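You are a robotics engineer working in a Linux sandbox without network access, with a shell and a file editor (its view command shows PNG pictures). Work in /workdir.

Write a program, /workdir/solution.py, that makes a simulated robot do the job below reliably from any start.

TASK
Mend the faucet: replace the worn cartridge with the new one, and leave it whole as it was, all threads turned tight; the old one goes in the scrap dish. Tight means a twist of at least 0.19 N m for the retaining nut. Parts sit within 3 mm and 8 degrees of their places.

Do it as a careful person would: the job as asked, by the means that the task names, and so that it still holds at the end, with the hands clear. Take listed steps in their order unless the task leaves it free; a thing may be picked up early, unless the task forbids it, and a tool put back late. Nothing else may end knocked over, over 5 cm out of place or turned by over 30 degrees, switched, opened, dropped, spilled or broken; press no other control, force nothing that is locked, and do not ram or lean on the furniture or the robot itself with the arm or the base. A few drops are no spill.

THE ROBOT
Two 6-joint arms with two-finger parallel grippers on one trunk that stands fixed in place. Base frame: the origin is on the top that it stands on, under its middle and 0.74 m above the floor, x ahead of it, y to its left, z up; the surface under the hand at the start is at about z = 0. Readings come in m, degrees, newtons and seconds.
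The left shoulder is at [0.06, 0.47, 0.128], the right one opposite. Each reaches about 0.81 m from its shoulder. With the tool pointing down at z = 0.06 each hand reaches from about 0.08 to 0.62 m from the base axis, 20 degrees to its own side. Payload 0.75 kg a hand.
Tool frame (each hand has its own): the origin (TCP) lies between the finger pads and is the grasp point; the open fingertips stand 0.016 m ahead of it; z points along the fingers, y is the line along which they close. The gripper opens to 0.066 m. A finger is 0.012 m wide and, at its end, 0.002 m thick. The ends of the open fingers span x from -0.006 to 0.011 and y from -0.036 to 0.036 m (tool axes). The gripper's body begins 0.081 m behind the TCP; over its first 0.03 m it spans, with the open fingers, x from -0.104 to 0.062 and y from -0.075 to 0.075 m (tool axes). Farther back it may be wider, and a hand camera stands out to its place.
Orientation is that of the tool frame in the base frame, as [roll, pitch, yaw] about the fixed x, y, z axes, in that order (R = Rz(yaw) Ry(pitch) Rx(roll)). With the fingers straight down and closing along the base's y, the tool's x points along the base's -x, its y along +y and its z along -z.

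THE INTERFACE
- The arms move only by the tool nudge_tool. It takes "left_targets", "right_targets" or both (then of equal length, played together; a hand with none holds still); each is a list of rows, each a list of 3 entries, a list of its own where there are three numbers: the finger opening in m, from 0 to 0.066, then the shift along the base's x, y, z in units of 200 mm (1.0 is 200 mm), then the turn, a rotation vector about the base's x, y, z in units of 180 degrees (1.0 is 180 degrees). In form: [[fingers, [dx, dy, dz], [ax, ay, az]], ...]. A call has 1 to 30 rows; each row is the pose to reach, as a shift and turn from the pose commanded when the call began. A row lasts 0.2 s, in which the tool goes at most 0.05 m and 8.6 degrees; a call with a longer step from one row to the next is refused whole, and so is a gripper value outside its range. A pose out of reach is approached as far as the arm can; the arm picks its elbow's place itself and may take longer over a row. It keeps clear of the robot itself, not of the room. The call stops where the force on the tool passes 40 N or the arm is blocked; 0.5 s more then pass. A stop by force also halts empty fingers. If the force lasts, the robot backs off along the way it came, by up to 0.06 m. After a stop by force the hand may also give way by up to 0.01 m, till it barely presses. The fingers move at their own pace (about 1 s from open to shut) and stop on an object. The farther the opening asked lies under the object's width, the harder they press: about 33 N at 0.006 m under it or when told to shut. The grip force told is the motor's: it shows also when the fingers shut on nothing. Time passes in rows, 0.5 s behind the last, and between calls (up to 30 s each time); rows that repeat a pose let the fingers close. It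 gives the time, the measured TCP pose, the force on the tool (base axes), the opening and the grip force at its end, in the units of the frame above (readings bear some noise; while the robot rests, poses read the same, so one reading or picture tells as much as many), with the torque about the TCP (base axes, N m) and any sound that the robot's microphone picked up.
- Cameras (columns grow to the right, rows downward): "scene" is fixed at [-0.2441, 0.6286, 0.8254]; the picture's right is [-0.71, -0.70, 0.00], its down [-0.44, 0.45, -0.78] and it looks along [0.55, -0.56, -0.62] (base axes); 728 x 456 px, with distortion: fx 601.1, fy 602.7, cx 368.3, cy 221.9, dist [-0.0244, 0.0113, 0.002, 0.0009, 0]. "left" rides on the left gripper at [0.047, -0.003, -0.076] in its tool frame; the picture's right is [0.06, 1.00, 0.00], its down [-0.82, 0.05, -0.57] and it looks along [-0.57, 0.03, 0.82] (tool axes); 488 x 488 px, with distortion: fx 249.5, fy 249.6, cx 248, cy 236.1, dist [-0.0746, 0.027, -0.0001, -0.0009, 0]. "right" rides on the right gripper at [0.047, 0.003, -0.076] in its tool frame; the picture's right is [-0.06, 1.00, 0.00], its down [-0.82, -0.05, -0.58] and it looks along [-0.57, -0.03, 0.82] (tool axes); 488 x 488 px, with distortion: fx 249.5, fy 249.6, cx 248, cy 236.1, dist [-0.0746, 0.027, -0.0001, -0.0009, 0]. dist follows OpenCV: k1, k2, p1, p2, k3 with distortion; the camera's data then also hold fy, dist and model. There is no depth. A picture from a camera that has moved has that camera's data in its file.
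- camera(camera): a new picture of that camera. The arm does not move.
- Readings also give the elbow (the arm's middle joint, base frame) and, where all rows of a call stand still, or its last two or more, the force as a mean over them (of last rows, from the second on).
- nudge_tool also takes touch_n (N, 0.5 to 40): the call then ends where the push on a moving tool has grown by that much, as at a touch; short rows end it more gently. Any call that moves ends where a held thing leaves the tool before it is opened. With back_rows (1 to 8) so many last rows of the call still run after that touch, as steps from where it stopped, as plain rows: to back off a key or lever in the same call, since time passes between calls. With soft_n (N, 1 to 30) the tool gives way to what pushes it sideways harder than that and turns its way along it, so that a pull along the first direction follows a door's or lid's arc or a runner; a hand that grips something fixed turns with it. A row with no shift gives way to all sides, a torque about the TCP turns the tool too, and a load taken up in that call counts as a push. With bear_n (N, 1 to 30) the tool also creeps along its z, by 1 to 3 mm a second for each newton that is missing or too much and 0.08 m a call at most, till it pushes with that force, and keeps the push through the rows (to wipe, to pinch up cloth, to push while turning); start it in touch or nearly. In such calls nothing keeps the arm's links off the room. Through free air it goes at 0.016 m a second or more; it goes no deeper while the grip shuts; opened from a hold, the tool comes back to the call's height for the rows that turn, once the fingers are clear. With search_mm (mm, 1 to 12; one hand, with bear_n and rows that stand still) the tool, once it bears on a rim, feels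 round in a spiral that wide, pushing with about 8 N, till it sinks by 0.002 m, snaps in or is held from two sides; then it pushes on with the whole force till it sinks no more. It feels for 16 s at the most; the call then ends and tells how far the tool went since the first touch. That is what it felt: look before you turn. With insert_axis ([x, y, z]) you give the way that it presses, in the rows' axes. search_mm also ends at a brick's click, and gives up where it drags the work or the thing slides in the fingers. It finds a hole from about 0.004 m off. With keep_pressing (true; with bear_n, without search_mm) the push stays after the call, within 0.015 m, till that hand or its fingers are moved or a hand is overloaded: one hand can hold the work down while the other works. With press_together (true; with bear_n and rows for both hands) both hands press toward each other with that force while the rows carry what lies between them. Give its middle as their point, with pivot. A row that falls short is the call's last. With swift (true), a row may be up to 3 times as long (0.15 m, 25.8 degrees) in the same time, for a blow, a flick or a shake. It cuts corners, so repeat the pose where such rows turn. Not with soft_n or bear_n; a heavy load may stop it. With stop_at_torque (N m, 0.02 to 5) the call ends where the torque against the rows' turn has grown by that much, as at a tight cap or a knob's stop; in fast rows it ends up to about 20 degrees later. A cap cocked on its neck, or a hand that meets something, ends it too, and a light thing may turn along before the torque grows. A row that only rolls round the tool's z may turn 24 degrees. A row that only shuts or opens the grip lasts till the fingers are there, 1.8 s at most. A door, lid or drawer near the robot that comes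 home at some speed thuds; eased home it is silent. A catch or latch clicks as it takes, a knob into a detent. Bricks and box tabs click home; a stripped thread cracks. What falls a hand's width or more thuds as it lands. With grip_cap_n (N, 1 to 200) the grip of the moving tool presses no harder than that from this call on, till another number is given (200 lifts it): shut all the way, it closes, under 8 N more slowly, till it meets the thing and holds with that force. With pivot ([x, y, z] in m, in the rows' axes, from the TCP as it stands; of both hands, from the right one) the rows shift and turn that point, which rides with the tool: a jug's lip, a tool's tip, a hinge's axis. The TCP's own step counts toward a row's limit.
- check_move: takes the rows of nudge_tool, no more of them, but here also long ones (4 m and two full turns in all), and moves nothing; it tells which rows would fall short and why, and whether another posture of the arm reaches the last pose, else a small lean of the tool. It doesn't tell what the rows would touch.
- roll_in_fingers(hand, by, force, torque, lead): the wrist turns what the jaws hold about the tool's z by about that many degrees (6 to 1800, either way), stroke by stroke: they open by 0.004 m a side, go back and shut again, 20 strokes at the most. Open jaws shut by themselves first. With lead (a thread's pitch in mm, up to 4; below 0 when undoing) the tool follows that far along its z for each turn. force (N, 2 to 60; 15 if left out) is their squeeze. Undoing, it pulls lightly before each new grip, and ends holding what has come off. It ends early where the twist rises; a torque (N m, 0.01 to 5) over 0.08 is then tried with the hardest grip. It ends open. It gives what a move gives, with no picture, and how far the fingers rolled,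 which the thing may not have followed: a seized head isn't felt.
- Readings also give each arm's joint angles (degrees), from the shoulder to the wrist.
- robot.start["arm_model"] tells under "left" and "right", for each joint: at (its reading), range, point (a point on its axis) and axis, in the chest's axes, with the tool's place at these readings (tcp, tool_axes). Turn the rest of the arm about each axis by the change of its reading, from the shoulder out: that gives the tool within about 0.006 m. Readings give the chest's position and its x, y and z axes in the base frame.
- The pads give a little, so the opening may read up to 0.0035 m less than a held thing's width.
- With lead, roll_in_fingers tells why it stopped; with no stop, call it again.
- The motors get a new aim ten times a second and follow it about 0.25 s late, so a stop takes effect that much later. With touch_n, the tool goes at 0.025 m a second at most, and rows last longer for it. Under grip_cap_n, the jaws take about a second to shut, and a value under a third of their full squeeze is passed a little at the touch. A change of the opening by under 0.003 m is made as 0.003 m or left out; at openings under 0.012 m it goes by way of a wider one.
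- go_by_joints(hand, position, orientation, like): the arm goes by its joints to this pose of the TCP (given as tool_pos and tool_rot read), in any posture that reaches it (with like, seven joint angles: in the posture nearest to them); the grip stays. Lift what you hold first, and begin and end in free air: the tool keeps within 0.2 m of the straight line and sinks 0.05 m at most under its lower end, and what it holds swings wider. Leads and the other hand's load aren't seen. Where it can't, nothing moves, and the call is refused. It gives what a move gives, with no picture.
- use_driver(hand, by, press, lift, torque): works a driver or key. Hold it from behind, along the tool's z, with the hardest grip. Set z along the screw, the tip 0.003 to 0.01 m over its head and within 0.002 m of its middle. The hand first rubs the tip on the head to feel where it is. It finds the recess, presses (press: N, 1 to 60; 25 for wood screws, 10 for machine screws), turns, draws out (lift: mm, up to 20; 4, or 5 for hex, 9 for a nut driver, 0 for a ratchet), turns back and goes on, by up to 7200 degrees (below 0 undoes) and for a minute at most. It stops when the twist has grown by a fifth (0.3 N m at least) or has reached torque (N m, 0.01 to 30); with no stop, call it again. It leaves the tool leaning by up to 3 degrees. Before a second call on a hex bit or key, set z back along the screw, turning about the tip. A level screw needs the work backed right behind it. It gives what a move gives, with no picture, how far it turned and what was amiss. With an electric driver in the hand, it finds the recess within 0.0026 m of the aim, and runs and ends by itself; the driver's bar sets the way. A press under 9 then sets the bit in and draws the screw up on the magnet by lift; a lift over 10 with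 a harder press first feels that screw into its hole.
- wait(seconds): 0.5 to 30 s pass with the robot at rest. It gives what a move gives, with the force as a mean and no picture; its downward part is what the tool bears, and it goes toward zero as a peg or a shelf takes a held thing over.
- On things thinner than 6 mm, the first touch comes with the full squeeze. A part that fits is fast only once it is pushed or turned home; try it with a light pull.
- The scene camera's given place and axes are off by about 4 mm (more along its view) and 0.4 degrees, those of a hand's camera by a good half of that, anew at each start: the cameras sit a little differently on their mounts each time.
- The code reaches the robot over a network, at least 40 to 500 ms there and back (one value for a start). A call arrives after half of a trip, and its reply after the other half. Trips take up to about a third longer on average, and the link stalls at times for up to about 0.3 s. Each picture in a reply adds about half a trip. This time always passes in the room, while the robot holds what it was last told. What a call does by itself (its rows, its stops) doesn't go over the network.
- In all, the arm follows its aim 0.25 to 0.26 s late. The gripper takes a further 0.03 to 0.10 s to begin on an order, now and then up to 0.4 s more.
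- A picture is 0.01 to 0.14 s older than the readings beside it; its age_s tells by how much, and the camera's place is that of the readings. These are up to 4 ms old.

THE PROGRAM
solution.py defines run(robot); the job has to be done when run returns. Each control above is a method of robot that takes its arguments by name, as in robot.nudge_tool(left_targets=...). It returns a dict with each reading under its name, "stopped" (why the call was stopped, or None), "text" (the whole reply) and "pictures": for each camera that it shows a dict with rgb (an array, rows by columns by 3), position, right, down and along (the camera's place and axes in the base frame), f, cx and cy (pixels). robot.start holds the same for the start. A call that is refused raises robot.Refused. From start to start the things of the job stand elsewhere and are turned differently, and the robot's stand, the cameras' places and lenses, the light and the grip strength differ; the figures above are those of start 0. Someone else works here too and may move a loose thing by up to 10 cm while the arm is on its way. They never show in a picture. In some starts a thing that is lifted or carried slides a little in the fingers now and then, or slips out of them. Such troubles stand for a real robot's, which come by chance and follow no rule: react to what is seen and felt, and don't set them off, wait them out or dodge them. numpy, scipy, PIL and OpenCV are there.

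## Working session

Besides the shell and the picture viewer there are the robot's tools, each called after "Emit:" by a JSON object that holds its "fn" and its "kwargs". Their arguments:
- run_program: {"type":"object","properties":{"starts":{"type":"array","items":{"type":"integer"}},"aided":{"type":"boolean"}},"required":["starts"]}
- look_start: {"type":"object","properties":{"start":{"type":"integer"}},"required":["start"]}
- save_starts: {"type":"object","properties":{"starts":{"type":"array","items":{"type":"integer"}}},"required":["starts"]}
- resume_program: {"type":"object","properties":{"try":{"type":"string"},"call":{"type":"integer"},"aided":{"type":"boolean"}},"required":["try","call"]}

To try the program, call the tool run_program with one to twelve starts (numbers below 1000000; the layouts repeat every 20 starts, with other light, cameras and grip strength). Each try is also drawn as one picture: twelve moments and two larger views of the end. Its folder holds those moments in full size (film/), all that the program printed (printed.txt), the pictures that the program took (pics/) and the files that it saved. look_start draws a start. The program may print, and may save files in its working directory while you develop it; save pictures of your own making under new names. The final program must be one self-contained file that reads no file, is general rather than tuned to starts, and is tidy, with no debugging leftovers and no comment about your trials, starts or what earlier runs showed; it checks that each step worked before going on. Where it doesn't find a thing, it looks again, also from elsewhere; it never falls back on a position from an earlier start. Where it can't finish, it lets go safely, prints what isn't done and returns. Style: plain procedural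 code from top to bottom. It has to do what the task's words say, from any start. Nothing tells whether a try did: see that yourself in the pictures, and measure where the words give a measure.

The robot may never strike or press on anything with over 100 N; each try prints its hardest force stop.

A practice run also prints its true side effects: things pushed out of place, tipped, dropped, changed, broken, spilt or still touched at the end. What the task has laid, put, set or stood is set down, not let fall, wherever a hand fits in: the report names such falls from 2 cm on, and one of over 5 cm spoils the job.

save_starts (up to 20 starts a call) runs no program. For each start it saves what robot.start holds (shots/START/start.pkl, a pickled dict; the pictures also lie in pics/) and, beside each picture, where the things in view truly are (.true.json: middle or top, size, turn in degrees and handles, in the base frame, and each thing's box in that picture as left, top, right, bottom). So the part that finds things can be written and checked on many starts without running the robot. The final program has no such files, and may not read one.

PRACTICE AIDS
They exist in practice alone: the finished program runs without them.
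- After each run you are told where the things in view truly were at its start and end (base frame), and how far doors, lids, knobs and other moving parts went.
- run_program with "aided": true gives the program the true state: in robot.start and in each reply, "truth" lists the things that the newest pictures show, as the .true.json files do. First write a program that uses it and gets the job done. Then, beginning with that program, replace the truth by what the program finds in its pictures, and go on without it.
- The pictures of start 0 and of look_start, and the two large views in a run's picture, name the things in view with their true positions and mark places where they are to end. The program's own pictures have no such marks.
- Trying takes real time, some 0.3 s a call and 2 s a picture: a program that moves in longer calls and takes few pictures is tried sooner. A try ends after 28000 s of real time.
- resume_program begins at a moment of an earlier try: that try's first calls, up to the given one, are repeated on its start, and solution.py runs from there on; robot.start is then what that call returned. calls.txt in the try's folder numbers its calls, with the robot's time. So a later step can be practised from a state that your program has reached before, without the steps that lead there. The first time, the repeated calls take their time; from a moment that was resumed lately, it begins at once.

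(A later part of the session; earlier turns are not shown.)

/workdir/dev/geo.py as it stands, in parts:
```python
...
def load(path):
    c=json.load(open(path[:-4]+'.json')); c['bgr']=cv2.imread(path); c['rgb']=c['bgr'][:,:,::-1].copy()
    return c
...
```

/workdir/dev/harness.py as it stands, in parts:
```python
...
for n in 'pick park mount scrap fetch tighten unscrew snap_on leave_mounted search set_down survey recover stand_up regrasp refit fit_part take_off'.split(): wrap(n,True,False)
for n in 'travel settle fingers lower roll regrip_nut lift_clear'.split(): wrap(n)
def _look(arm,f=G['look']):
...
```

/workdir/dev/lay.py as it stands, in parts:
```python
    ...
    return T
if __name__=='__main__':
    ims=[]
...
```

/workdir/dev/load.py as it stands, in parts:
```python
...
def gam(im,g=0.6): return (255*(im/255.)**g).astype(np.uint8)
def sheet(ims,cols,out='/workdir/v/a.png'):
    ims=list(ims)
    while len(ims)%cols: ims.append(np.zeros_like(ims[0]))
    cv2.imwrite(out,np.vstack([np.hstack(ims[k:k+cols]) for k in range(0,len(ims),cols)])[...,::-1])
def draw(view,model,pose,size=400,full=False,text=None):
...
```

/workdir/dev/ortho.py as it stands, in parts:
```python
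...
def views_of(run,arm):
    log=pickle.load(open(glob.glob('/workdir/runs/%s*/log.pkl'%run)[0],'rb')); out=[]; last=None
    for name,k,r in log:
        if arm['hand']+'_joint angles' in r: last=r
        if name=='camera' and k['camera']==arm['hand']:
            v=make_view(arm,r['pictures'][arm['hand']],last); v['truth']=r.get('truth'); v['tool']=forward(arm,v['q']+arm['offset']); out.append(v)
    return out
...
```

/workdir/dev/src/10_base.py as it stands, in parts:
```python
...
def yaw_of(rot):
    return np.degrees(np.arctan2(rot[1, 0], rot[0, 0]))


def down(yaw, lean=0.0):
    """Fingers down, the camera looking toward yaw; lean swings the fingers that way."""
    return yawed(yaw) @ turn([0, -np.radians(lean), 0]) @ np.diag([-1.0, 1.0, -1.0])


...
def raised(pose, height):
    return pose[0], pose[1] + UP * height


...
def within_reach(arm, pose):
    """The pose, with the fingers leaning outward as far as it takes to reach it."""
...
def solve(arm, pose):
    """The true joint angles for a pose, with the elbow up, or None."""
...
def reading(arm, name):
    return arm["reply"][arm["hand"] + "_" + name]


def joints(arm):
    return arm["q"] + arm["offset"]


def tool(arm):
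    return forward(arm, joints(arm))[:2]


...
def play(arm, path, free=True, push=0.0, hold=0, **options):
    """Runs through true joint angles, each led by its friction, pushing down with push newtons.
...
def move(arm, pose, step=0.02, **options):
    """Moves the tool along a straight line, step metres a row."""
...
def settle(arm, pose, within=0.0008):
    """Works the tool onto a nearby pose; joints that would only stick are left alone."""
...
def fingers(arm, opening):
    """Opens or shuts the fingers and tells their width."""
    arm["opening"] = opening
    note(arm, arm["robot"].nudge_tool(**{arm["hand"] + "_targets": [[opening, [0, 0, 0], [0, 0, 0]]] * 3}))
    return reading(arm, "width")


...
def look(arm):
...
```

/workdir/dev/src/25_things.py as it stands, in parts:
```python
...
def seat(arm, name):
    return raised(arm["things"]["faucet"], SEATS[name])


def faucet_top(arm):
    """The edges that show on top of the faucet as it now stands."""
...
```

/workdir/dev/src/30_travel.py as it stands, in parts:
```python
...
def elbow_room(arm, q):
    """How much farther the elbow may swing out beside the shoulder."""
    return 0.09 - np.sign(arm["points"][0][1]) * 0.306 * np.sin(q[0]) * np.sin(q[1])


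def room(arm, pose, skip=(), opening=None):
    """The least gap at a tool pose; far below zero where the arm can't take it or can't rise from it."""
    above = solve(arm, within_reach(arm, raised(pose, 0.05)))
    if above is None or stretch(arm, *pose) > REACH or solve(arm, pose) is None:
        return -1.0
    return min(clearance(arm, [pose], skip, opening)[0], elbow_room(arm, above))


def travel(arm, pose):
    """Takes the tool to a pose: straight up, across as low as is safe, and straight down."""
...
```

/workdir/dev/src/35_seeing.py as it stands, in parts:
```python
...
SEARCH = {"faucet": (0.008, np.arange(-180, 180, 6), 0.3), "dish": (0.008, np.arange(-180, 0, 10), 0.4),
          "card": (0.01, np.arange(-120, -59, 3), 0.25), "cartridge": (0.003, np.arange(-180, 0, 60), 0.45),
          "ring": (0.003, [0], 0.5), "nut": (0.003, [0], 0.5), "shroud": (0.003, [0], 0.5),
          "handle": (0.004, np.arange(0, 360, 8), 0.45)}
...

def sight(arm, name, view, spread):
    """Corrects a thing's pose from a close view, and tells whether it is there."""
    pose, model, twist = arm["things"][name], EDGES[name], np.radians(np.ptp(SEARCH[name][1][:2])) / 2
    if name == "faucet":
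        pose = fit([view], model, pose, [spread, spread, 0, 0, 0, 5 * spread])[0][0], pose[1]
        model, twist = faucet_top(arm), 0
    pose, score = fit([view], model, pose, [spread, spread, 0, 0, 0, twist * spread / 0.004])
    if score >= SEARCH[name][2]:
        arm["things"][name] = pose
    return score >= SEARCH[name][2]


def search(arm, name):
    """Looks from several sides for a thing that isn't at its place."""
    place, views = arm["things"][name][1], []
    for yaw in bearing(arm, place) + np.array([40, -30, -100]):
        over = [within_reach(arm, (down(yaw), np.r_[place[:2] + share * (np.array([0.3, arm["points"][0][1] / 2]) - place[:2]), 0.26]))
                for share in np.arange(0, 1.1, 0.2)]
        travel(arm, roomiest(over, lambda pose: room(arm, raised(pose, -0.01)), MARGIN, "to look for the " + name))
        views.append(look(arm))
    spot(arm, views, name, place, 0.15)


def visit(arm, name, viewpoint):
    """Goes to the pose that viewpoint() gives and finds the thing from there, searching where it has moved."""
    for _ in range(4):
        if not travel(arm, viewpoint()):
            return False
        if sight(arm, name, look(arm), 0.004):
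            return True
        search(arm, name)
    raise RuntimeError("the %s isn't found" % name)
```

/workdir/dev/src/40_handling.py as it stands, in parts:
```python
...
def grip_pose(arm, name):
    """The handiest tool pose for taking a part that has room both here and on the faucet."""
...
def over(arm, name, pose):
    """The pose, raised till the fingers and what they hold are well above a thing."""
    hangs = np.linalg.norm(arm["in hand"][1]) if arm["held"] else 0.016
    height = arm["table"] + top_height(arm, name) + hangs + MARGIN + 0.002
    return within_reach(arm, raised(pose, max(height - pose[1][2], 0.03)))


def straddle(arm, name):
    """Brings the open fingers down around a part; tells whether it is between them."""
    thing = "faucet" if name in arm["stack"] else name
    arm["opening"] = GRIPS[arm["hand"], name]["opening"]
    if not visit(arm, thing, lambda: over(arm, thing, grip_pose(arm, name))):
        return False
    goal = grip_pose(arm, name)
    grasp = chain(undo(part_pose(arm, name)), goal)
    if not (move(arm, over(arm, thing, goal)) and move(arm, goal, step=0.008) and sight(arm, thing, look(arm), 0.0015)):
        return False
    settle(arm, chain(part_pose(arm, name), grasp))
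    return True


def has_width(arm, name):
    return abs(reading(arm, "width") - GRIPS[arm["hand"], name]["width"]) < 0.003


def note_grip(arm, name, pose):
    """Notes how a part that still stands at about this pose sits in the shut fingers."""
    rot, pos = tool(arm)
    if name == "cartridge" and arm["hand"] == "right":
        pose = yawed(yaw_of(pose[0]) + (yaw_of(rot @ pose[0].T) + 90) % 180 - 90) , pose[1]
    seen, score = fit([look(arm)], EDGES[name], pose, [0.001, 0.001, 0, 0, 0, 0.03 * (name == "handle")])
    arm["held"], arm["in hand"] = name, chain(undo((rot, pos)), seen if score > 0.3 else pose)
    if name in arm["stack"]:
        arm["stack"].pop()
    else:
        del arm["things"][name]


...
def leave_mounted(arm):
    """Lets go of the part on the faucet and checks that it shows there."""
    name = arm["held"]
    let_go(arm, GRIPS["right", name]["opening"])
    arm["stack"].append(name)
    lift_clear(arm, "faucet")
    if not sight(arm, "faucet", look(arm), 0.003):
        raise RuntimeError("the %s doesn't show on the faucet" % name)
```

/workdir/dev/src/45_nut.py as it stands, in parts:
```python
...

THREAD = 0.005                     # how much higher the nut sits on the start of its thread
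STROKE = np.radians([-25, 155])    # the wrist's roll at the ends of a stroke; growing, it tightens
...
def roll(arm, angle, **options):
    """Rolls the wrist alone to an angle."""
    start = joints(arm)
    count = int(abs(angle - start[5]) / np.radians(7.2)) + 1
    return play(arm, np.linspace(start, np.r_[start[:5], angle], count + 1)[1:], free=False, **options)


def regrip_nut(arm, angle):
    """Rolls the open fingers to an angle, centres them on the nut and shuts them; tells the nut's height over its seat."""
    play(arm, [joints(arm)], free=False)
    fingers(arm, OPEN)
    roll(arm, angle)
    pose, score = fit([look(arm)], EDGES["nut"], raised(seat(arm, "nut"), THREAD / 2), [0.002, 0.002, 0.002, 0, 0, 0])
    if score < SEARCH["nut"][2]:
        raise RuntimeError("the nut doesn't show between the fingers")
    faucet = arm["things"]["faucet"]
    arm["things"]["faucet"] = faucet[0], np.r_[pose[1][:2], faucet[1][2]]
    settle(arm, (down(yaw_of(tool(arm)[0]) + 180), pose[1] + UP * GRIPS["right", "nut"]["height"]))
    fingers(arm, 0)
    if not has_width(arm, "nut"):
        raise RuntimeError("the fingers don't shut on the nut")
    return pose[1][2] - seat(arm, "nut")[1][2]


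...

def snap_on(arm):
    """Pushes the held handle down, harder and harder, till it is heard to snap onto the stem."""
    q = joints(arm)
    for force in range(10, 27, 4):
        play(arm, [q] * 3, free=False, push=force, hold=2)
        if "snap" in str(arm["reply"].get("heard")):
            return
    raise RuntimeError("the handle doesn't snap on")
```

```bash
cd /workdir; cut -c1-200 runs/023_start0/log.txt | head -100
```

```text
   1  survey() right
  21     calibrate (755, 320) [ 0.   0.  -0.4 -3.4 -0.2 -3.3] [-1.1 -2.7  0.5] table 2.5
  21    scan#0 v[0, 1, 2, 3, 4, 5, 6, 7, 8, 9] 43 0.46 [217.4 -83.2   2.5] y-61.7 t[0. 0.] 4.5s
  21    scan#1 v[0, 1, 2, 3, 4, 5, 6, 7, 8, 9] 20 0.94 [ 303.5 -317.8    2.5] y-111.5 t[0. 0.] 0.6s
  21    scan#2 v[0, 1, 2, 3, 4, 5, 6, 7, 8, 9] 24 0.57 [519.3 -14.8   2.5] y-93.9 t[0. 0.] 0.8s
  21  pick(handle) right
  23   travel([217.4 -83.2 248.5] y-61.7 t[0. 0.]) -> True [216.4 -83.6 249.2] y-61.8 t[ 0.  -0.1] F[ -4.5 -11.3  -6.4] Mz -0.12 w 55.0
  24     fit#3 v[10] 48 1.37 [217.6 -83.    2.5] y-61.7 t[0. 0.] d [0.2 0.2 0. ] -0.0
  24     fit#4 v[10] 114 1.26 [217.2 -83.5   2.5] y-61.7 t[0. 0.] d [-0.3 -0.3  0. ] 0.0
  27     fit#5 v[11] 48 1.13 [217.7 -83.    2.5] y-61.7 t[0. 0.] d [0.6 0.5 0. ] -0.1
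  27     fit#6 v[11] 114 1.14 [217.1 -83.1   2.5] y-61.7 t[0. 0.] d [-0.   0.4  0. ] -0.0
  31   settle([217.1 -83.1 191.5] y-61.7 t[0. 0.]) ->  [217.7 -83.2 190.5] y-61.9 t[ 0.  -0.1] F[1.6 4.2 1.2] Mz -0.01 w 55.0
  32   fingers(0) -> 0.0274 [217.  -84.2 190.2] y-61.8 t[-0.2 -0.3] F[-2.2 -1.6 -0.4] Mz -0.06 w 27.4
  33     fit#7 v[12] 114 1.20 [217.1 -83.1 171.5] y-60.9 t[0. 0.] d [-0. -0.  0.] 0.8
  34       T faucet handle [0.193, -0.054, 0.229] -61.0 0 [0.209, 0.249]
  34       HEARD pop
  34   lift_clear(faucet) -> True [216.8 -85.3 230.9] y-61.8 t[-0.3 -0.6] F[ -4.5 -10.3  -5.5] Mz 0.10 w 27.2
  34  park() right
  34   set_down([ 440.  -340.     2.5] y139.7 t[0. 0.]) right
  35        T faucet handle [0.458, -0.348, 0.228] 140.0 1 [0.208, 0.248]
  36        T faucet handle [0.456, -0.348, 0.052] 140.0 1 [0.033, 0.072]
  36    travel([ 439.8 -338.9   51.2] y138.9 t[0.1 0.3]) -> True [ 439.1 -338.4   52.8] y139.1 t[-0.1  0.4] F[1.4 1.3 2.3] Mz -0.12 w 27.4
  37        T faucet handle [0.457, -0.348, 0.03] 140.0 1 [0.01, 0.049]
  38        T faucet handle [0.457, -0.348, 0.026] 140.0 1 [0.006, 0.046]
  39        T faucet handle [0.457, -0.348, 0.022] 140.0 1 [0.002, 0.041]
  40        T faucet handle [0.457, -0.348, 0.019] 140.0 0 [0.0, 0.039]
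  40    lower([ 440.  -340.     2.5] y139.7 t[0. 0.]) -> -0.001433 [ 440.2 -339.    19.7] y139.0 t[0.3 0.3] F[-0.7 -0.6  9. ] Mz 0.03 w 27.4
  42    fingers(0.055) -> 0.0552 [ 440.2 -338.7   19.9] y139.0 t[0.2 0.3] F[-0.2  0.9 -0.7] Mz -0.06 w 55.2
  43    lift_clear(handle) -> True [ 439.8 -340.    78. ] y138.5 t[0.2 0.1] F[-0.4  0.8 -5.4] Mz 0.07 w 55.2
  43  pick(shroud) right
  45   travel([217.1 -83.1 229.5] y-61.7 t[0. 0.]) -> True [216.6 -83.  231.6] y-61.6 t[0.1 0.1] F[-4.1 -8.5 -4.5] Mz -0.13 w 66.0
  46     fit#8 v[13] 48 1.26 [217.4 -82.8   2.5] y-61.6 t[0. 0.] d [0.2 0.3 0. ] 0.1
  46     fit#9 v[13] 136 1.09 [217.  -83.1   2.5] y-61.6 t[0. 0.] d [-0.1 -0.   0. ] 0.0
  49     fit#10 v[14] 48 0.88 [217.5 -82.9   2.5] y-61.7 t[0. 0.] d [0.5 0.2 0. ] -0.0
  49     fit#11 v[14] 136 0.70 [216.6 -82.3   2.5] y-61.7 t[0. 0.] d [-0.4  0.8  0. ] -0.0
  50   settle([216.6 -82.3 151.5] y-61.7 t[0. 0.]) ->  [216.4 -83.  150.8] y-61.6 t[-0.2  0.2] F[-1.9 -3.   0.7] Mz -0.03 w 66.0
  51   fingers(0) -> 0.058 [216.5 -82.8 150.7] y-61.7 t[-0.2  0.2] F[-1.4 -3.6  1.6] Mz -0.03 w 58.0
  52     fit#12 v[15] 80 0.89 [216.8 -81.9 128.5] y-61.7 t[0. 0.] d [0.2 0.4 0. ] -0.0
  53       T chrome shroud [0.207, -0.077, 0.227] -61.0 0 [0.21, 0.244]
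  53   lift_clear(faucet) -> True [216.2 -82.8 234.2] y-61.7 t[-0.5  0. ] F[ -3.8 -10.5  -6.4] Mz 0.00 w 58.0
  53  park() right
  53   set_down([ 100.  -200.     2.5] y-98.4 t[0. 0.]) right
  54        T chrome shroud [0.207, -0.077, 0.331] -61.0 0 [0.314, 0.348]
  55        T chrome shroud [0.093, -0.196, 0.333] -97.0 0 [0.316, 0.35]
  56        T chrome shroud [0.091, -0.197, 0.048] -97.0 0 [0.031, 0.065]
  56    travel([  99.2 -200.6   54.7] y-98.4 t[-0.1  0.3]) -> True [  99.  -200.    54.5] y-98.5 t[ 0. -0.] F[1.  1.9 3. ] Mz 0.09 w 58.0
  57        T chrome shroud [0.091, -0.198, 0.026] -97.0 0 [0.009, 0.043]
  58        T chrome shroud [0.092, -0.198, 0.02] -98.0 0 [0.003, 0.037]
  59        T chrome shroud [0.092, -0.198, 0.017] -98.0 0 [0.0, 0.034]
  59    lower([ 100.  -200.     2.5] y-98.4 t[0. 0.]) -> -0.001444 [  99.3 -200.3   23.3] y-98.5 t[-0.1  0.4] F[ 0.9 -1.3 15.5] Mz 0.03 w 58.0
  61    fingers(0.066) -> 0.066 [  99.9 -200.1   23.7] y-98.3 t[-0.   0.5] F[ 0.8 -0.6  0. ] Mz 0.09 w 66.0
  62    lift_clear(shroud) -> True [  99.6 -200.7   74.7] y-98.5 t[-0.1  0.6] F[-0.2 -0.1 -5.9] Mz -0.06 w 66.0
  62  pick(nut) right
  64   travel([216.6 -82.3 229.5] y-61.7 t[0. 0.]) -> True [217.  -83.  231.5] y-61.9 t[0.2 0. ] F[-4.6 -9.1 -4.8] Mz -0.09 w 66.0
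  65     fit#13 v[16] 48 1.30 [217.5 -82.5   2.5] y-61.9 t[0. 0.] d [ 0.9 -0.2  0. ] -0.2
  65     fit#14 v[16] 136 0.99 [217.1 -83.2   2.5] y-61.9 t[0. 0.] d [ 0.5 -0.9  0. ] -0.0
  68     fit#15 v[17] 48 0.99 [217.6 -83.1   2.5] y-61.5 t[0. 0.] d [0.5 0.1 0. ] 0.4
  68     fit#16 v[17] 136 0.89 [217.3 -83.2   2.5] y-61.5 t[0. 0.] d [ 0.2 -0.   0. ] -0.0
  69   settle([217.3 -83.2 148.5] y-61.5 t[0. 0.]) ->  [217.4 -83.6 148.8] y-61.6 t[-0. -0.] F[-0.7 -1.3 -2.8] Mz 0.04 w 66.0
  69   unscrew() right
  71    fingers(0.066) -> 0.066 [217.5 -83.2 148.9] y-61.6 t[0.  0.1] F[2.8 6.4 1.5] Mz 0.03 w 66.0
  73    roll(2.705) -> True [217.  -82.8 149.2] y93.0 t[-0.1  0.2] F[1.1 2.4 1.1] Mz 0.10 w 66.0
  74      fit#17 v[18] 80 0.80 [217.8 -85.3 124.6] y-61.5 t[0. 0.] d [ 0.5 -2.1 -3.4] -0.0
  75    settle([217.8 -85.3 147.6] y93.0 t[0. 0.]) ->  [217.3 -85.4 147.4] y93.0 t[-0.  -0.4] F[2.4 6.6 1.5] Mz -0.02 w 66.0
  76    fingers(0) -> 0.0502 [217.1 -85.6 147.2] y93.0 t[-0.  -0.5] F[ 0.4  2.5 -0.7] Mz -0.02 w 50.2
  76    regrip_nut(2.705) -> -0.0008824 [217.1 -85.6 147.2] y93.0 t[-0.  -0.5] F[ 0.4  2.5 -0.7] Mz -0.02 w 50.2
  77        T retaining nut [0.207, -0.078, 0.14] 119.0 0 [0.124, 0.157]
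  77    roll(-0.4363) -> True [216.5 -81.3 147.9] y-87.5 t[0.1 0.6] F[ 0.6  5.3 -3.1] Mz -0.18 w 50.2
  81    fingers(0.066) -> 0.066 [216.1 -82.6 148.3] y-87.5 t[-0.   0.3] F[2.2 3.1 0.4] Mz 0.00 w 66.0
  82    roll(2.705) -> True [215.9 -82.2 148.6] y93.2 t[-0.   0.3] F[ 2.8  4.7 -0.2] Mz 0.11 w 66.0
  83      fit#18 v[19] 80 0.79 [217.  -86.4 125.4] y-61.5 t[0. 0.] d [-0.8 -1.1 -2.6] -0.0
  87    settle([217.  -86.4 148.4] y93.2 t[0. 0.]) ->  [216.9 -86.7 149. ] y92.8 t[-0.   0.2] F[ 0.5  2.6 -1.4] Mz -0.02 w 66.0
  88    fingers(0) -> 0.0502 [216.2 -86.3 149. ] y92.8 t[-0.2  0.3] F[ 0.4  1.6 -0.2] Mz -0.11 w 50.2
  88    regrip_nut(2.705) -> -5.56e-05 [216.2 -86.3 149. ] y92.8 t[-0.2  0.3] F[ 0.4  1.6 -0.2] Mz -0.11 w 50.2
  89        T retaining nut [0.206, -0.079, 0.141] -62.0 0 [0.125, 0.158]
  89    roll(-0.4363) -> True [216.2 -83.4 149.6] y-88.1 t[-0.4  1.4] F[2.5 6.8 0.5] Mz -0.17 w 50.2
  93    fingers(0.066) -> 0.066 [214.9 -83.5 150.1] y-88.1 t[-0.6  2. ] F[1.4 6.1 1. ] Mz -0.07 w 66.0
  94    roll(2.705) -> True [214.4 -83.9 150.5] y92.3 t[-0.7  1.9] F[ 2.3  1.9 -0.7] Mz 0.11 w 66.0
  95      fit#19 v[20] 80 0.78 [216.3 -87.3 126.1] y-61.5 t[0. 0.] d [-0.7 -0.9 -1.9] -0.0
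  97    settle([216.3 -87.3 149.1] y92.3 t[0. 0.]) ->  [216.1 -86.5 150.5] y92.0 t[-0.   0.5] F[-0.5 -1.4  0.9] Mz -0.02 w 66.0
  98    fingers(0) -> 0.0502 [215.4 -86.5 149.9] y91.9 t[-0.2  0.3] F[-1.8 -3.3  1.6] Mz -0.04 w 50.2
  98    regrip_nut(2.705) -> 0.0005554 [215.4 -86.5 149.9] y91.9 t[-0.2  0.3] F[-1.8 -3.3  1.6] Mz -0.04 w 50.2
  99        T retaining nut [0.206, -0.08, 0.142] 119.0 0 [0.125, 0.159]
  99    roll(-0.4363) -> True [215.5 -85.3 150.7] y-87.8 t[-0.2  0.8] F[-0.4  0.5 -2.7] Mz -0.16 w 50.2
 103    fingers(0.066) -> 0.066 [215.5 -85.7 150.7] y-87.7 t[-0.2  0.8] F[1.2 1.7 1. ] Mz 0.02 w 66.0
 104    roll(2.705) -> True [215.  -85.1 150.7] y93.0 t[-0.3  0.9] F[0.8 1.8 0.2] Mz 0.12 w 66.0
 105      fit#20 v[21] 80 0.77 [215.9 -88.2 126.8] y-61.5 t[0. 0.] d [-0.4 -0.9 -1.2] -0.0
 106    settle([215.9 -88.2 149.8] y93.0 t[0. 0.]) ->  [215.8 -87.8 150.7] y93.1 t[-0.1  0.2] F[2.  2.8 0.4] Mz -0.12 w 66.0
 107    fingers(0) -> 0.0502 [215.1 -88.3 150.8] y93.1 t[-0.2  0. ] F[2.7 3.2 1.3] Mz 0.06 w 50.2
 107    regrip_nut(2.705) -> 0.00126 [215.1 -88.3 150.8] y93.1 t[-0.2  0. ] F[2.7 3.2 1.3] Mz 0.06 w 50.2
 108        T retaining nut [0.205, -0.081, 0.143] -62.0 0 [0.126, 0.159]
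 108    roll(-0.4363) -> True [215.2 -84.7 151.8] y-87.8 t[-0.2  1.1] F[1.2 4.1 0.2] Mz -0.14 w 50.2
 112    fingers(0.066) -> 0.066 [215.  -85.2 151.8] y-87.9 t[-0.1  1.3] F[ 1.3  0.9 -0.2] Mz 0.06 w 66.0
 113    roll(2.705) -> True [214.8 -85.4 152. ] y92.9 t[-0.1  1.1] F[ 1.2 -0.2 -0.4] Mz 0.14 w 66.0
 114      fit#21 v[22] 80 0.79 [215.5 -88.7 127.6] y-61.5 t[0. 0.] d [-0.4 -0.5 -0.4] -0.0
 116    settle([215.5 -88.7 150.6] y92.9 t[0. 0.]) ->  [215.1 -88.3 152.1] y92.9 t[0.1 0.3] F[-0.1 -0.2 -0.5] Mz -0.01 w 66.0
 117    fingers(0) -> 0.0502 [214.6 -87.9 152.1] y93.0 t[0.1 0.4] F[1.4 3.7 1.7] Mz -0.01 w 50.2
 117    regrip_nut(2.705) -> 0.002056 [214.6 -87.9 152.1] y93.0 t[0.1 0.4] F[1.4 3.7 1.7] Mz -0.01 w 50.2
 118        T retaining nut [0.205, -0.081, 0.143] 118.0 0 [0.127, 0.16]
 118    roll(-0.4363) -> True [214.9 -86.7 152.9] y-87.6 t[0.1 0.9] F[ 1.3  2.5 -0.2] Mz -0.14 w 50.2
```

```bash
cd /workdir; cut -c1-170 runs/023_start0/log.txt | sed -n '100,200p' | grep -v "fingers\|settle\|regrip" | head -32
cat > dev/show.py <<'E'
from load import *
def getlog(run):
    d=glob.glob('/workdir/runs/%s*'%run)[0]; L=pickle.load(open(d+'/log.pkl','rb'))
    for v in L['views']: v['rgb']=cv2.imdecode(v['jpg'],1)
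    return L
if __name__=='__main__':
    L=getlog(sys.argv[1]); ims=[]
    for a in sys.argv[3:]:
        if a[0]=='v': ims.append(cv2.putText(gam(cv2.resize(L['views'][int(a[1:])]['rgb'],(400,400),interpolation=cv2.INTER_AREA),0.7),a,(3,14),0,0.45,(255,255,0),1)); continue
        ks,model,p,r,sp=L['fits'][int(a)]
        ims.append(draw(L['views'][ks[-1]],model,r[0],text='#%s v%d %.2f'%(a,ks[-1],r[1])))
    sheet(ims,int(sys.argv[2]))
E
python3 dev/show.py 023 4 14 16 17 21 9 11 12 v18
```

```text
 118    roll(-0.4363) -> True [214.9 -86.7 152.9] y-87.6 t[0.1 0.9] F[ 1.3  2.5 -0.2] Mz -0.14 w 50.2
 123    roll(2.705) -> True [214.3 -87.7 153. ] y92.8 t[0.1 0.6] F[1.4 2.  1.4] Mz 0.11 w 66.0
 124      fit#22 v[23] 80 0.82 [215.  -89.6 128.2] y-61.5 t[0. 0.] d [-0.5 -0.9  0.2] -0.0
 131        T retaining nut [0.205, -0.083, 0.144] -62.0 0 [0.128, 0.161]
 131    roll(-0.4363) -> True [214.  -87.  153.8] y-87.1 t[0.2 0.8] F[1.6 7.  0.2] Mz -0.12 w 50.2
 132        T retaining nut [0.204, -0.084, 0.146] -62.0 0 [0.129, 0.163]
 133        T retaining nut [0.204, -0.083, 0.144] -62.0 1 [0.127, 0.161]
 136    roll(2.705) -> True [214.8 -88.1 153.8] y93.1 t[0.6 0.7] F[1.9 3.1 1.2] Mz 0.10 w 66.0
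 137      fit#23 v[24] 80 0.86 [214.9 -89.9 129.3] y-61.5 t[0. 0.] d [-0.1 -0.3  1.3] -0.0
 141        T retaining nut [0.204, -0.083, 0.144] 118.0 1 [0.127, 0.162]
 141    roll(-0.4363) -> True [213.9 -86.8 153.3] y-87.5 t[0.1 1.1] F[ 0.1  3.6 -2. ] Mz -0.13 w 50.2
 142        T retaining nut [0.204, -0.084, 0.147] 119.0 0 [0.131, 0.164]
 143        T retaining nut [0.204, -0.082, 0.144] 119.0 0 [0.127, 0.161]
 146    roll(2.705) -> True [213.2 -88.4 152.9] y93.1 t[-0.1  0.6] F[-2.8 -4.9 -1.6] Mz 0.13 w 66.0
 147      fit#24 v[25] 80 0.86 [214.8 -89.9 129.1] y-61.5 t[0. 0.] d [-0.   0.   1.1] -0.0
 150        T retaining nut [0.204, -0.083, 0.145] -62.0 1 [0.128, 0.162]
 150    roll(-0.4363) -> True [213.8 -86.4 153.3] y-87.1 t[0.4 0.9] F[-0.9  3.5 -0.1] Mz -0.12 w 50.2
 151        T retaining nut [0.204, -0.084, 0.147] -61.0 0 [0.13, 0.163]
 152        T retaining nut [0.204, -0.083, 0.145] -61.0 1 [0.127, 0.162]
 155    roll(2.705) -> True [213.6 -88.  152.6] y93.2 t[0.3 0.5] F[-1.  -2.2 -1.4] Mz 0.15 w 66.0
 156      fit#25 v[26] 80 0.86 [214.9 -89.9 129.1] y-61.5 t[0. 0.] d [0.  0.  1.1] -0.0
 159        T retaining nut [0.204, -0.083, 0.145] 119.0 1 [0.128, 0.162]
 159    roll(-0.4363) -> True [214.  -86.6 152.9] y-87.1 t[0.4 0.9] F[-0.2  5.  -0.1] Mz -0.14 w 50.2
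 161        T retaining nut [0.204, -0.083, 0.144] 119.0 1 [0.127, 0.162]
 164    roll(2.705) -> True [214.5 -87.  152.7] y93.2 t[0.5 0.8] F[ 0.3 -0.5  0.1] Mz 0.07 w 66.0
 165      fit#26 v[27] 80 0.84 [214.8 -89.8 129.2] y-61.5 t[0. 0.] d [-0.   0.   1.2] -0.0
 168        T retaining nut [0.204, -0.083, 0.145] -61.0 1 [0.128, 0.162]
 168    roll(-0.4363) -> True [213.7 -87.1 153.2] y-87.3 t[0.3 0.8] F[-0.9 -0.3 -0.4] Mz -0.14 w 50.2
 170        T retaining nut [0.204, -0.083, 0.144] -61.0 1 [0.127, 0.161]
 173    roll(2.705) -> True [213.3 -87.8 152.5] y93.1 t[0.2 0.8] F[-1.6 -2.7 -1. ] Mz 0.09 w 66.0
 174      fit#27 v[28] 80 0.84 [215.  -90.  129.2] y-61.5 t[0. 0.] d [ 0.2 -0.2  1.2] -0.0
 181        T retaining nut [0.204, -0.083, 0.145] 119.0 1 [0.127, 0.162]
```

View /workdir/v/a.png

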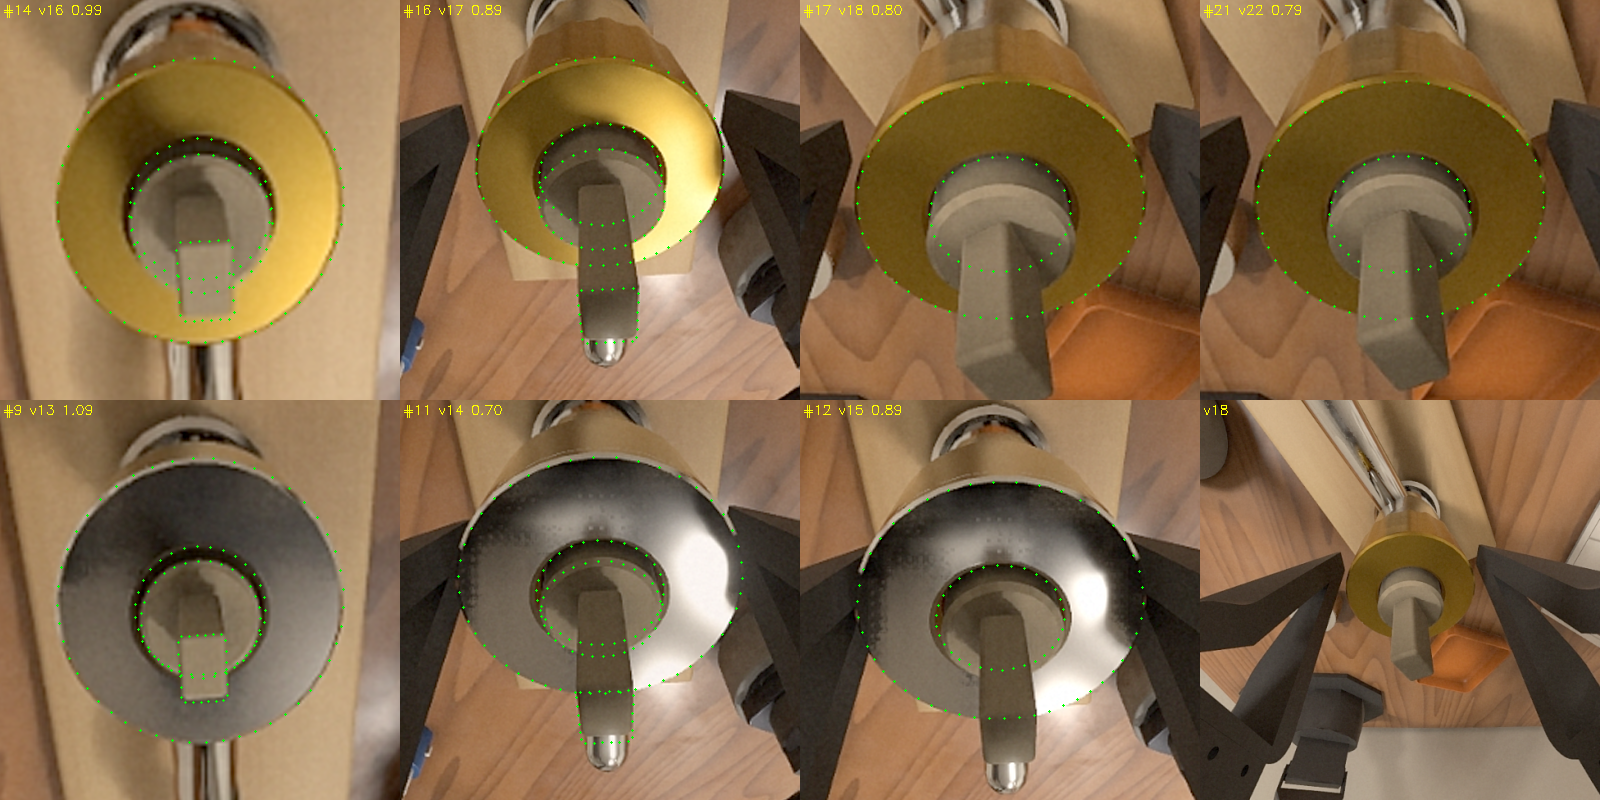

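```bash
cd /workdir; python3 - <<'E'
import re
p='/workdir/dev/src/45_nut.py'; s=open(p).read()
a=s.index('def regrip_nut'); b=s.index('def snap_on')
s=s[:a]+'''def stroke_nut(arm, angle, **options):
    """Turns the gripped nut; the circle that the TCP runs shows where the nut's axis truly is."""
    (rot0, pos0), faucet = tool(arm), arm["things"]["faucet"]
    whole = roll(arm, angle, **options)
    rot1, pos1 = tool(arm)
    if abs(yaw_of(rot1 @ rot0.T)) > 120:
        off = np.linalg.solve((rot0 - rot1)[:2, :2], (pos1 - pos0)[:2])
        arm["things"]["faucet"] = faucet[0], np.r_[pos1[:2] + rot1[:2, :2] @ off, faucet[1][2]]
    return whole


def regrip_nut(arm, angle, rise):
    """Rolls the open fingers to an angle and shuts them on the nut, which sits rise over its seat."""
    play(arm, [joints(arm)], free=False)
    fingers(arm, OPEN)
    roll(arm, angle)
    settle(arm, (down(yaw_of(tool(arm)[0]) + 180), seat(arm, "nut")[1] + UP * (rise + GRIPS["right", "nut"]["height"])))
    fingers(arm, 0)
    if not has_width(arm, "nut"):
        raise RuntimeError("the fingers don't shut on the nut")


def unscrew(arm):
    """Turns the nut back, stroke by stroke, till it is off its thread and follows a light pull."""
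    for count in range(1, 12):
        regrip_nut(arm, STROKE[1], min(THREAD, (count - 1) * PITCH / 2))
        stroke_nut(arm, STROKE[0])
        if count * PITCH / 2 > THREAD:
            start = tool(arm)
            move(arm, raised(start, 0.011), step=0.003, free=False)
            rise = tool(arm)[1][2] - start[1][2]
            move(arm, start, step=0.003, free=False)
            if rise > 0.005:
                return
    raise RuntimeError("the nut doesn't come off")


def tighten(arm):
    """Screws the held nut down from the start of its thread till the twist is well over the one asked for."""
    stroke_nut(arm, STROKE[0], push=5)
    idle = []
    for count in range(1, 12):
        whole = stroke_nut(arm, STROKE[1], push=5, stop_at_torque=0.2)
        twist = reading(arm, "moment")[2]
        if idle and (not whole or twist > np.median(idle) + 0.1):
            for _ in range(8):
                if twist > np.median(idle) + 0.4 or joints(arm)[5] > STROKE[1] + 0.2:
                    break
                roll(arm, joints(arm)[5] + np.radians(4), push=5, hold=1)
                twist = reading(arm, "moment")[2]
            if twist > np.median(idle) + 0.3:
                return
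        else:
            idle.append(twist)
        regrip_nut(arm, STROKE[0], max(0, THREAD - count * PITCH / 2))
    raise RuntimeError("the nut doesn't get tight")


'''+s[b:]
s=s.replace('''THREAD = 0.005                     # how''','''PITCH = 0.0015
THREAD = 0.0046                    # how''')
open(p,'w').write(s)

p='/workdir/dev/src/30_travel.py'; s=open(p).read()
s=s.replace('''    """How much farther the elbow may swing out beside the shoulder."""
    return 0.09 - np.sign(arm["points"][0][1]) * 0.306 * np.sin(q[0]) * np.sin(q[1])''','''    """A gap that closes as the elbow swings out beside the shoulder, where a wall may be."""
    return 2 * (0.09 - np.sign(arm["points"][0][1]) * 0.306 * np.sin(q[0]) * np.sin(q[1]))''')
s=s.replace('''within_reach(arm, raised(pose, 0.05))''','''within_reach(arm, raised(pose, max(0.24 - pose[1][2], 0)))''')
open(p,'w').write(s)

p='/workdir/dev/src/35_seeing.py'; s=open(p).read()
a=s.index('def sight'); b=s.index('def search')
s=s[:a]+'''def sight(arm, name, views, spread):
    """Corrects a thing's pose from close views, its height too if there are several; tells whether it is there."""
    pose, model, twist = arm["things"][name], EDGES[name], np.radians(np.ptp(SEARCH[name][1][:2])) / 2
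    if name == "faucet":
        pose = fit(views, model, pose, [spread, spread, 0, 0, 0, 5 * spread])[0][0], pose[1]
        model, twist = faucet_top(arm), 0
    pose, score = fit(views, model, pose, [spread, spread, 0.001 * (len(views) > 1), 0, 0, twist * spread / 0.004])
    if score >= SEARCH[name][2]:
        arm["things"][name] = pose
    return score >= SEARCH[name][2]


'''+s[b:]
s=s.replace('''        if not travel(arm, viewpoint()):
            return False
        if sight(arm, name, look(arm), 0.004):
            return True
''','''        if not travel(arm, viewpoint()):
            return []
        views = [look(arm)]
        if sight(arm, name, views, 0.004):
            return views
''')
open(p,'w').write(s)

p='/workdir/dev/src/40_handling.py'; s=open(p).read()
s=s.replace('''    if not visit(arm, thing, lambda: over(arm, thing, grip_pose(arm, name))):
''','''    views = visit(arm, thing, lambda: over(arm, thing, grip_pose(arm, name)))
    if not views:
''').replace("sight(arm, thing, look(arm), 0.0015)","sight(arm, thing, views + [look(arm)], 0.001)").replace('sight(arm, "faucet", look(arm), 0.003)','sight(arm, "faucet", [look(arm)], 0.003)')
s=s.replace('''    seen, score = fit([look(arm)], EDGES[name], pose, [0.001, 0.001, 0, 0, 0, 0.03 * (name == "handle")])''','''    seen, score = fit([look(arm)], EDGES[name], pose, [0.001, 0.001, 0.001 * (name == "nut"), 0, 0, 0.03 * (name == "handle")])''')
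open(p,'w').write(s)
E
sed -i "s/for n in 'travel settle fingers lower roll regrip_nut lift_clear'/for n in 'travel settle fingers lower roll lift_clear'/" dev/harness.py
```

```text
(no output)
```

Emit:
{"fn": "run_program", "kwargs": {"starts": [0], "aided": true}}

```text
start 0: the program ran to its end; ended at 561 s after 248 calls; force stops 0; side effects: none; picture: runs/024_start0/film.png
truly, at the start (base frame, m): faucet body middle [0.183, -0.034, 0.065], turned -61.0 degrees; new cartridge middle [0.241, 0.24, 0.042], turned -70.0 degrees; chrome shroud middle [0.207, -0.078, 0.143], turned -61.0 degrees; faucet handle middle [0.193, -0.053, 0.189], turned -61.0 degrees; scrap dish top [0.297, -0.31, 0.004], turned -111.0 degrees; scrap dish middle [0.297, -0.31, 0.014], turned -111.0 degrees
truly, at the end (base frame, m): faucet body middle [0.182, -0.035, 0.065], turned -61.0 degrees; new cartridge middle [0.308, 0.233, 0.042], turned 9.0 degrees; pressure ring middle [0.497, -0.449, 0.004], turned 122.0 degrees; chrome shroud middle [0.275, -0.454, 0.017], turned -117.0 degrees; retaining nut middle [0.396, -0.43, 0.017], turned 39.0 degrees; faucet handle middle [0.457, -0.347, 0.019], turned 140.0 degrees; worn cartridge middle [0.299, -0.311, 0.046], turned -147.0 degrees; scrap dish top [0.297, -0.31, 0.004], turned -111.0 degrees; scrap dish middle [0.297, -0.31, 0.014], turned -111.0 degrees; faucet leaflet middle [0.505, -0.005, 0.133], turned -93.0 degrees
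FAILED RuntimeError("the cartridge can't be taken")
calls 248 real 236 s
```

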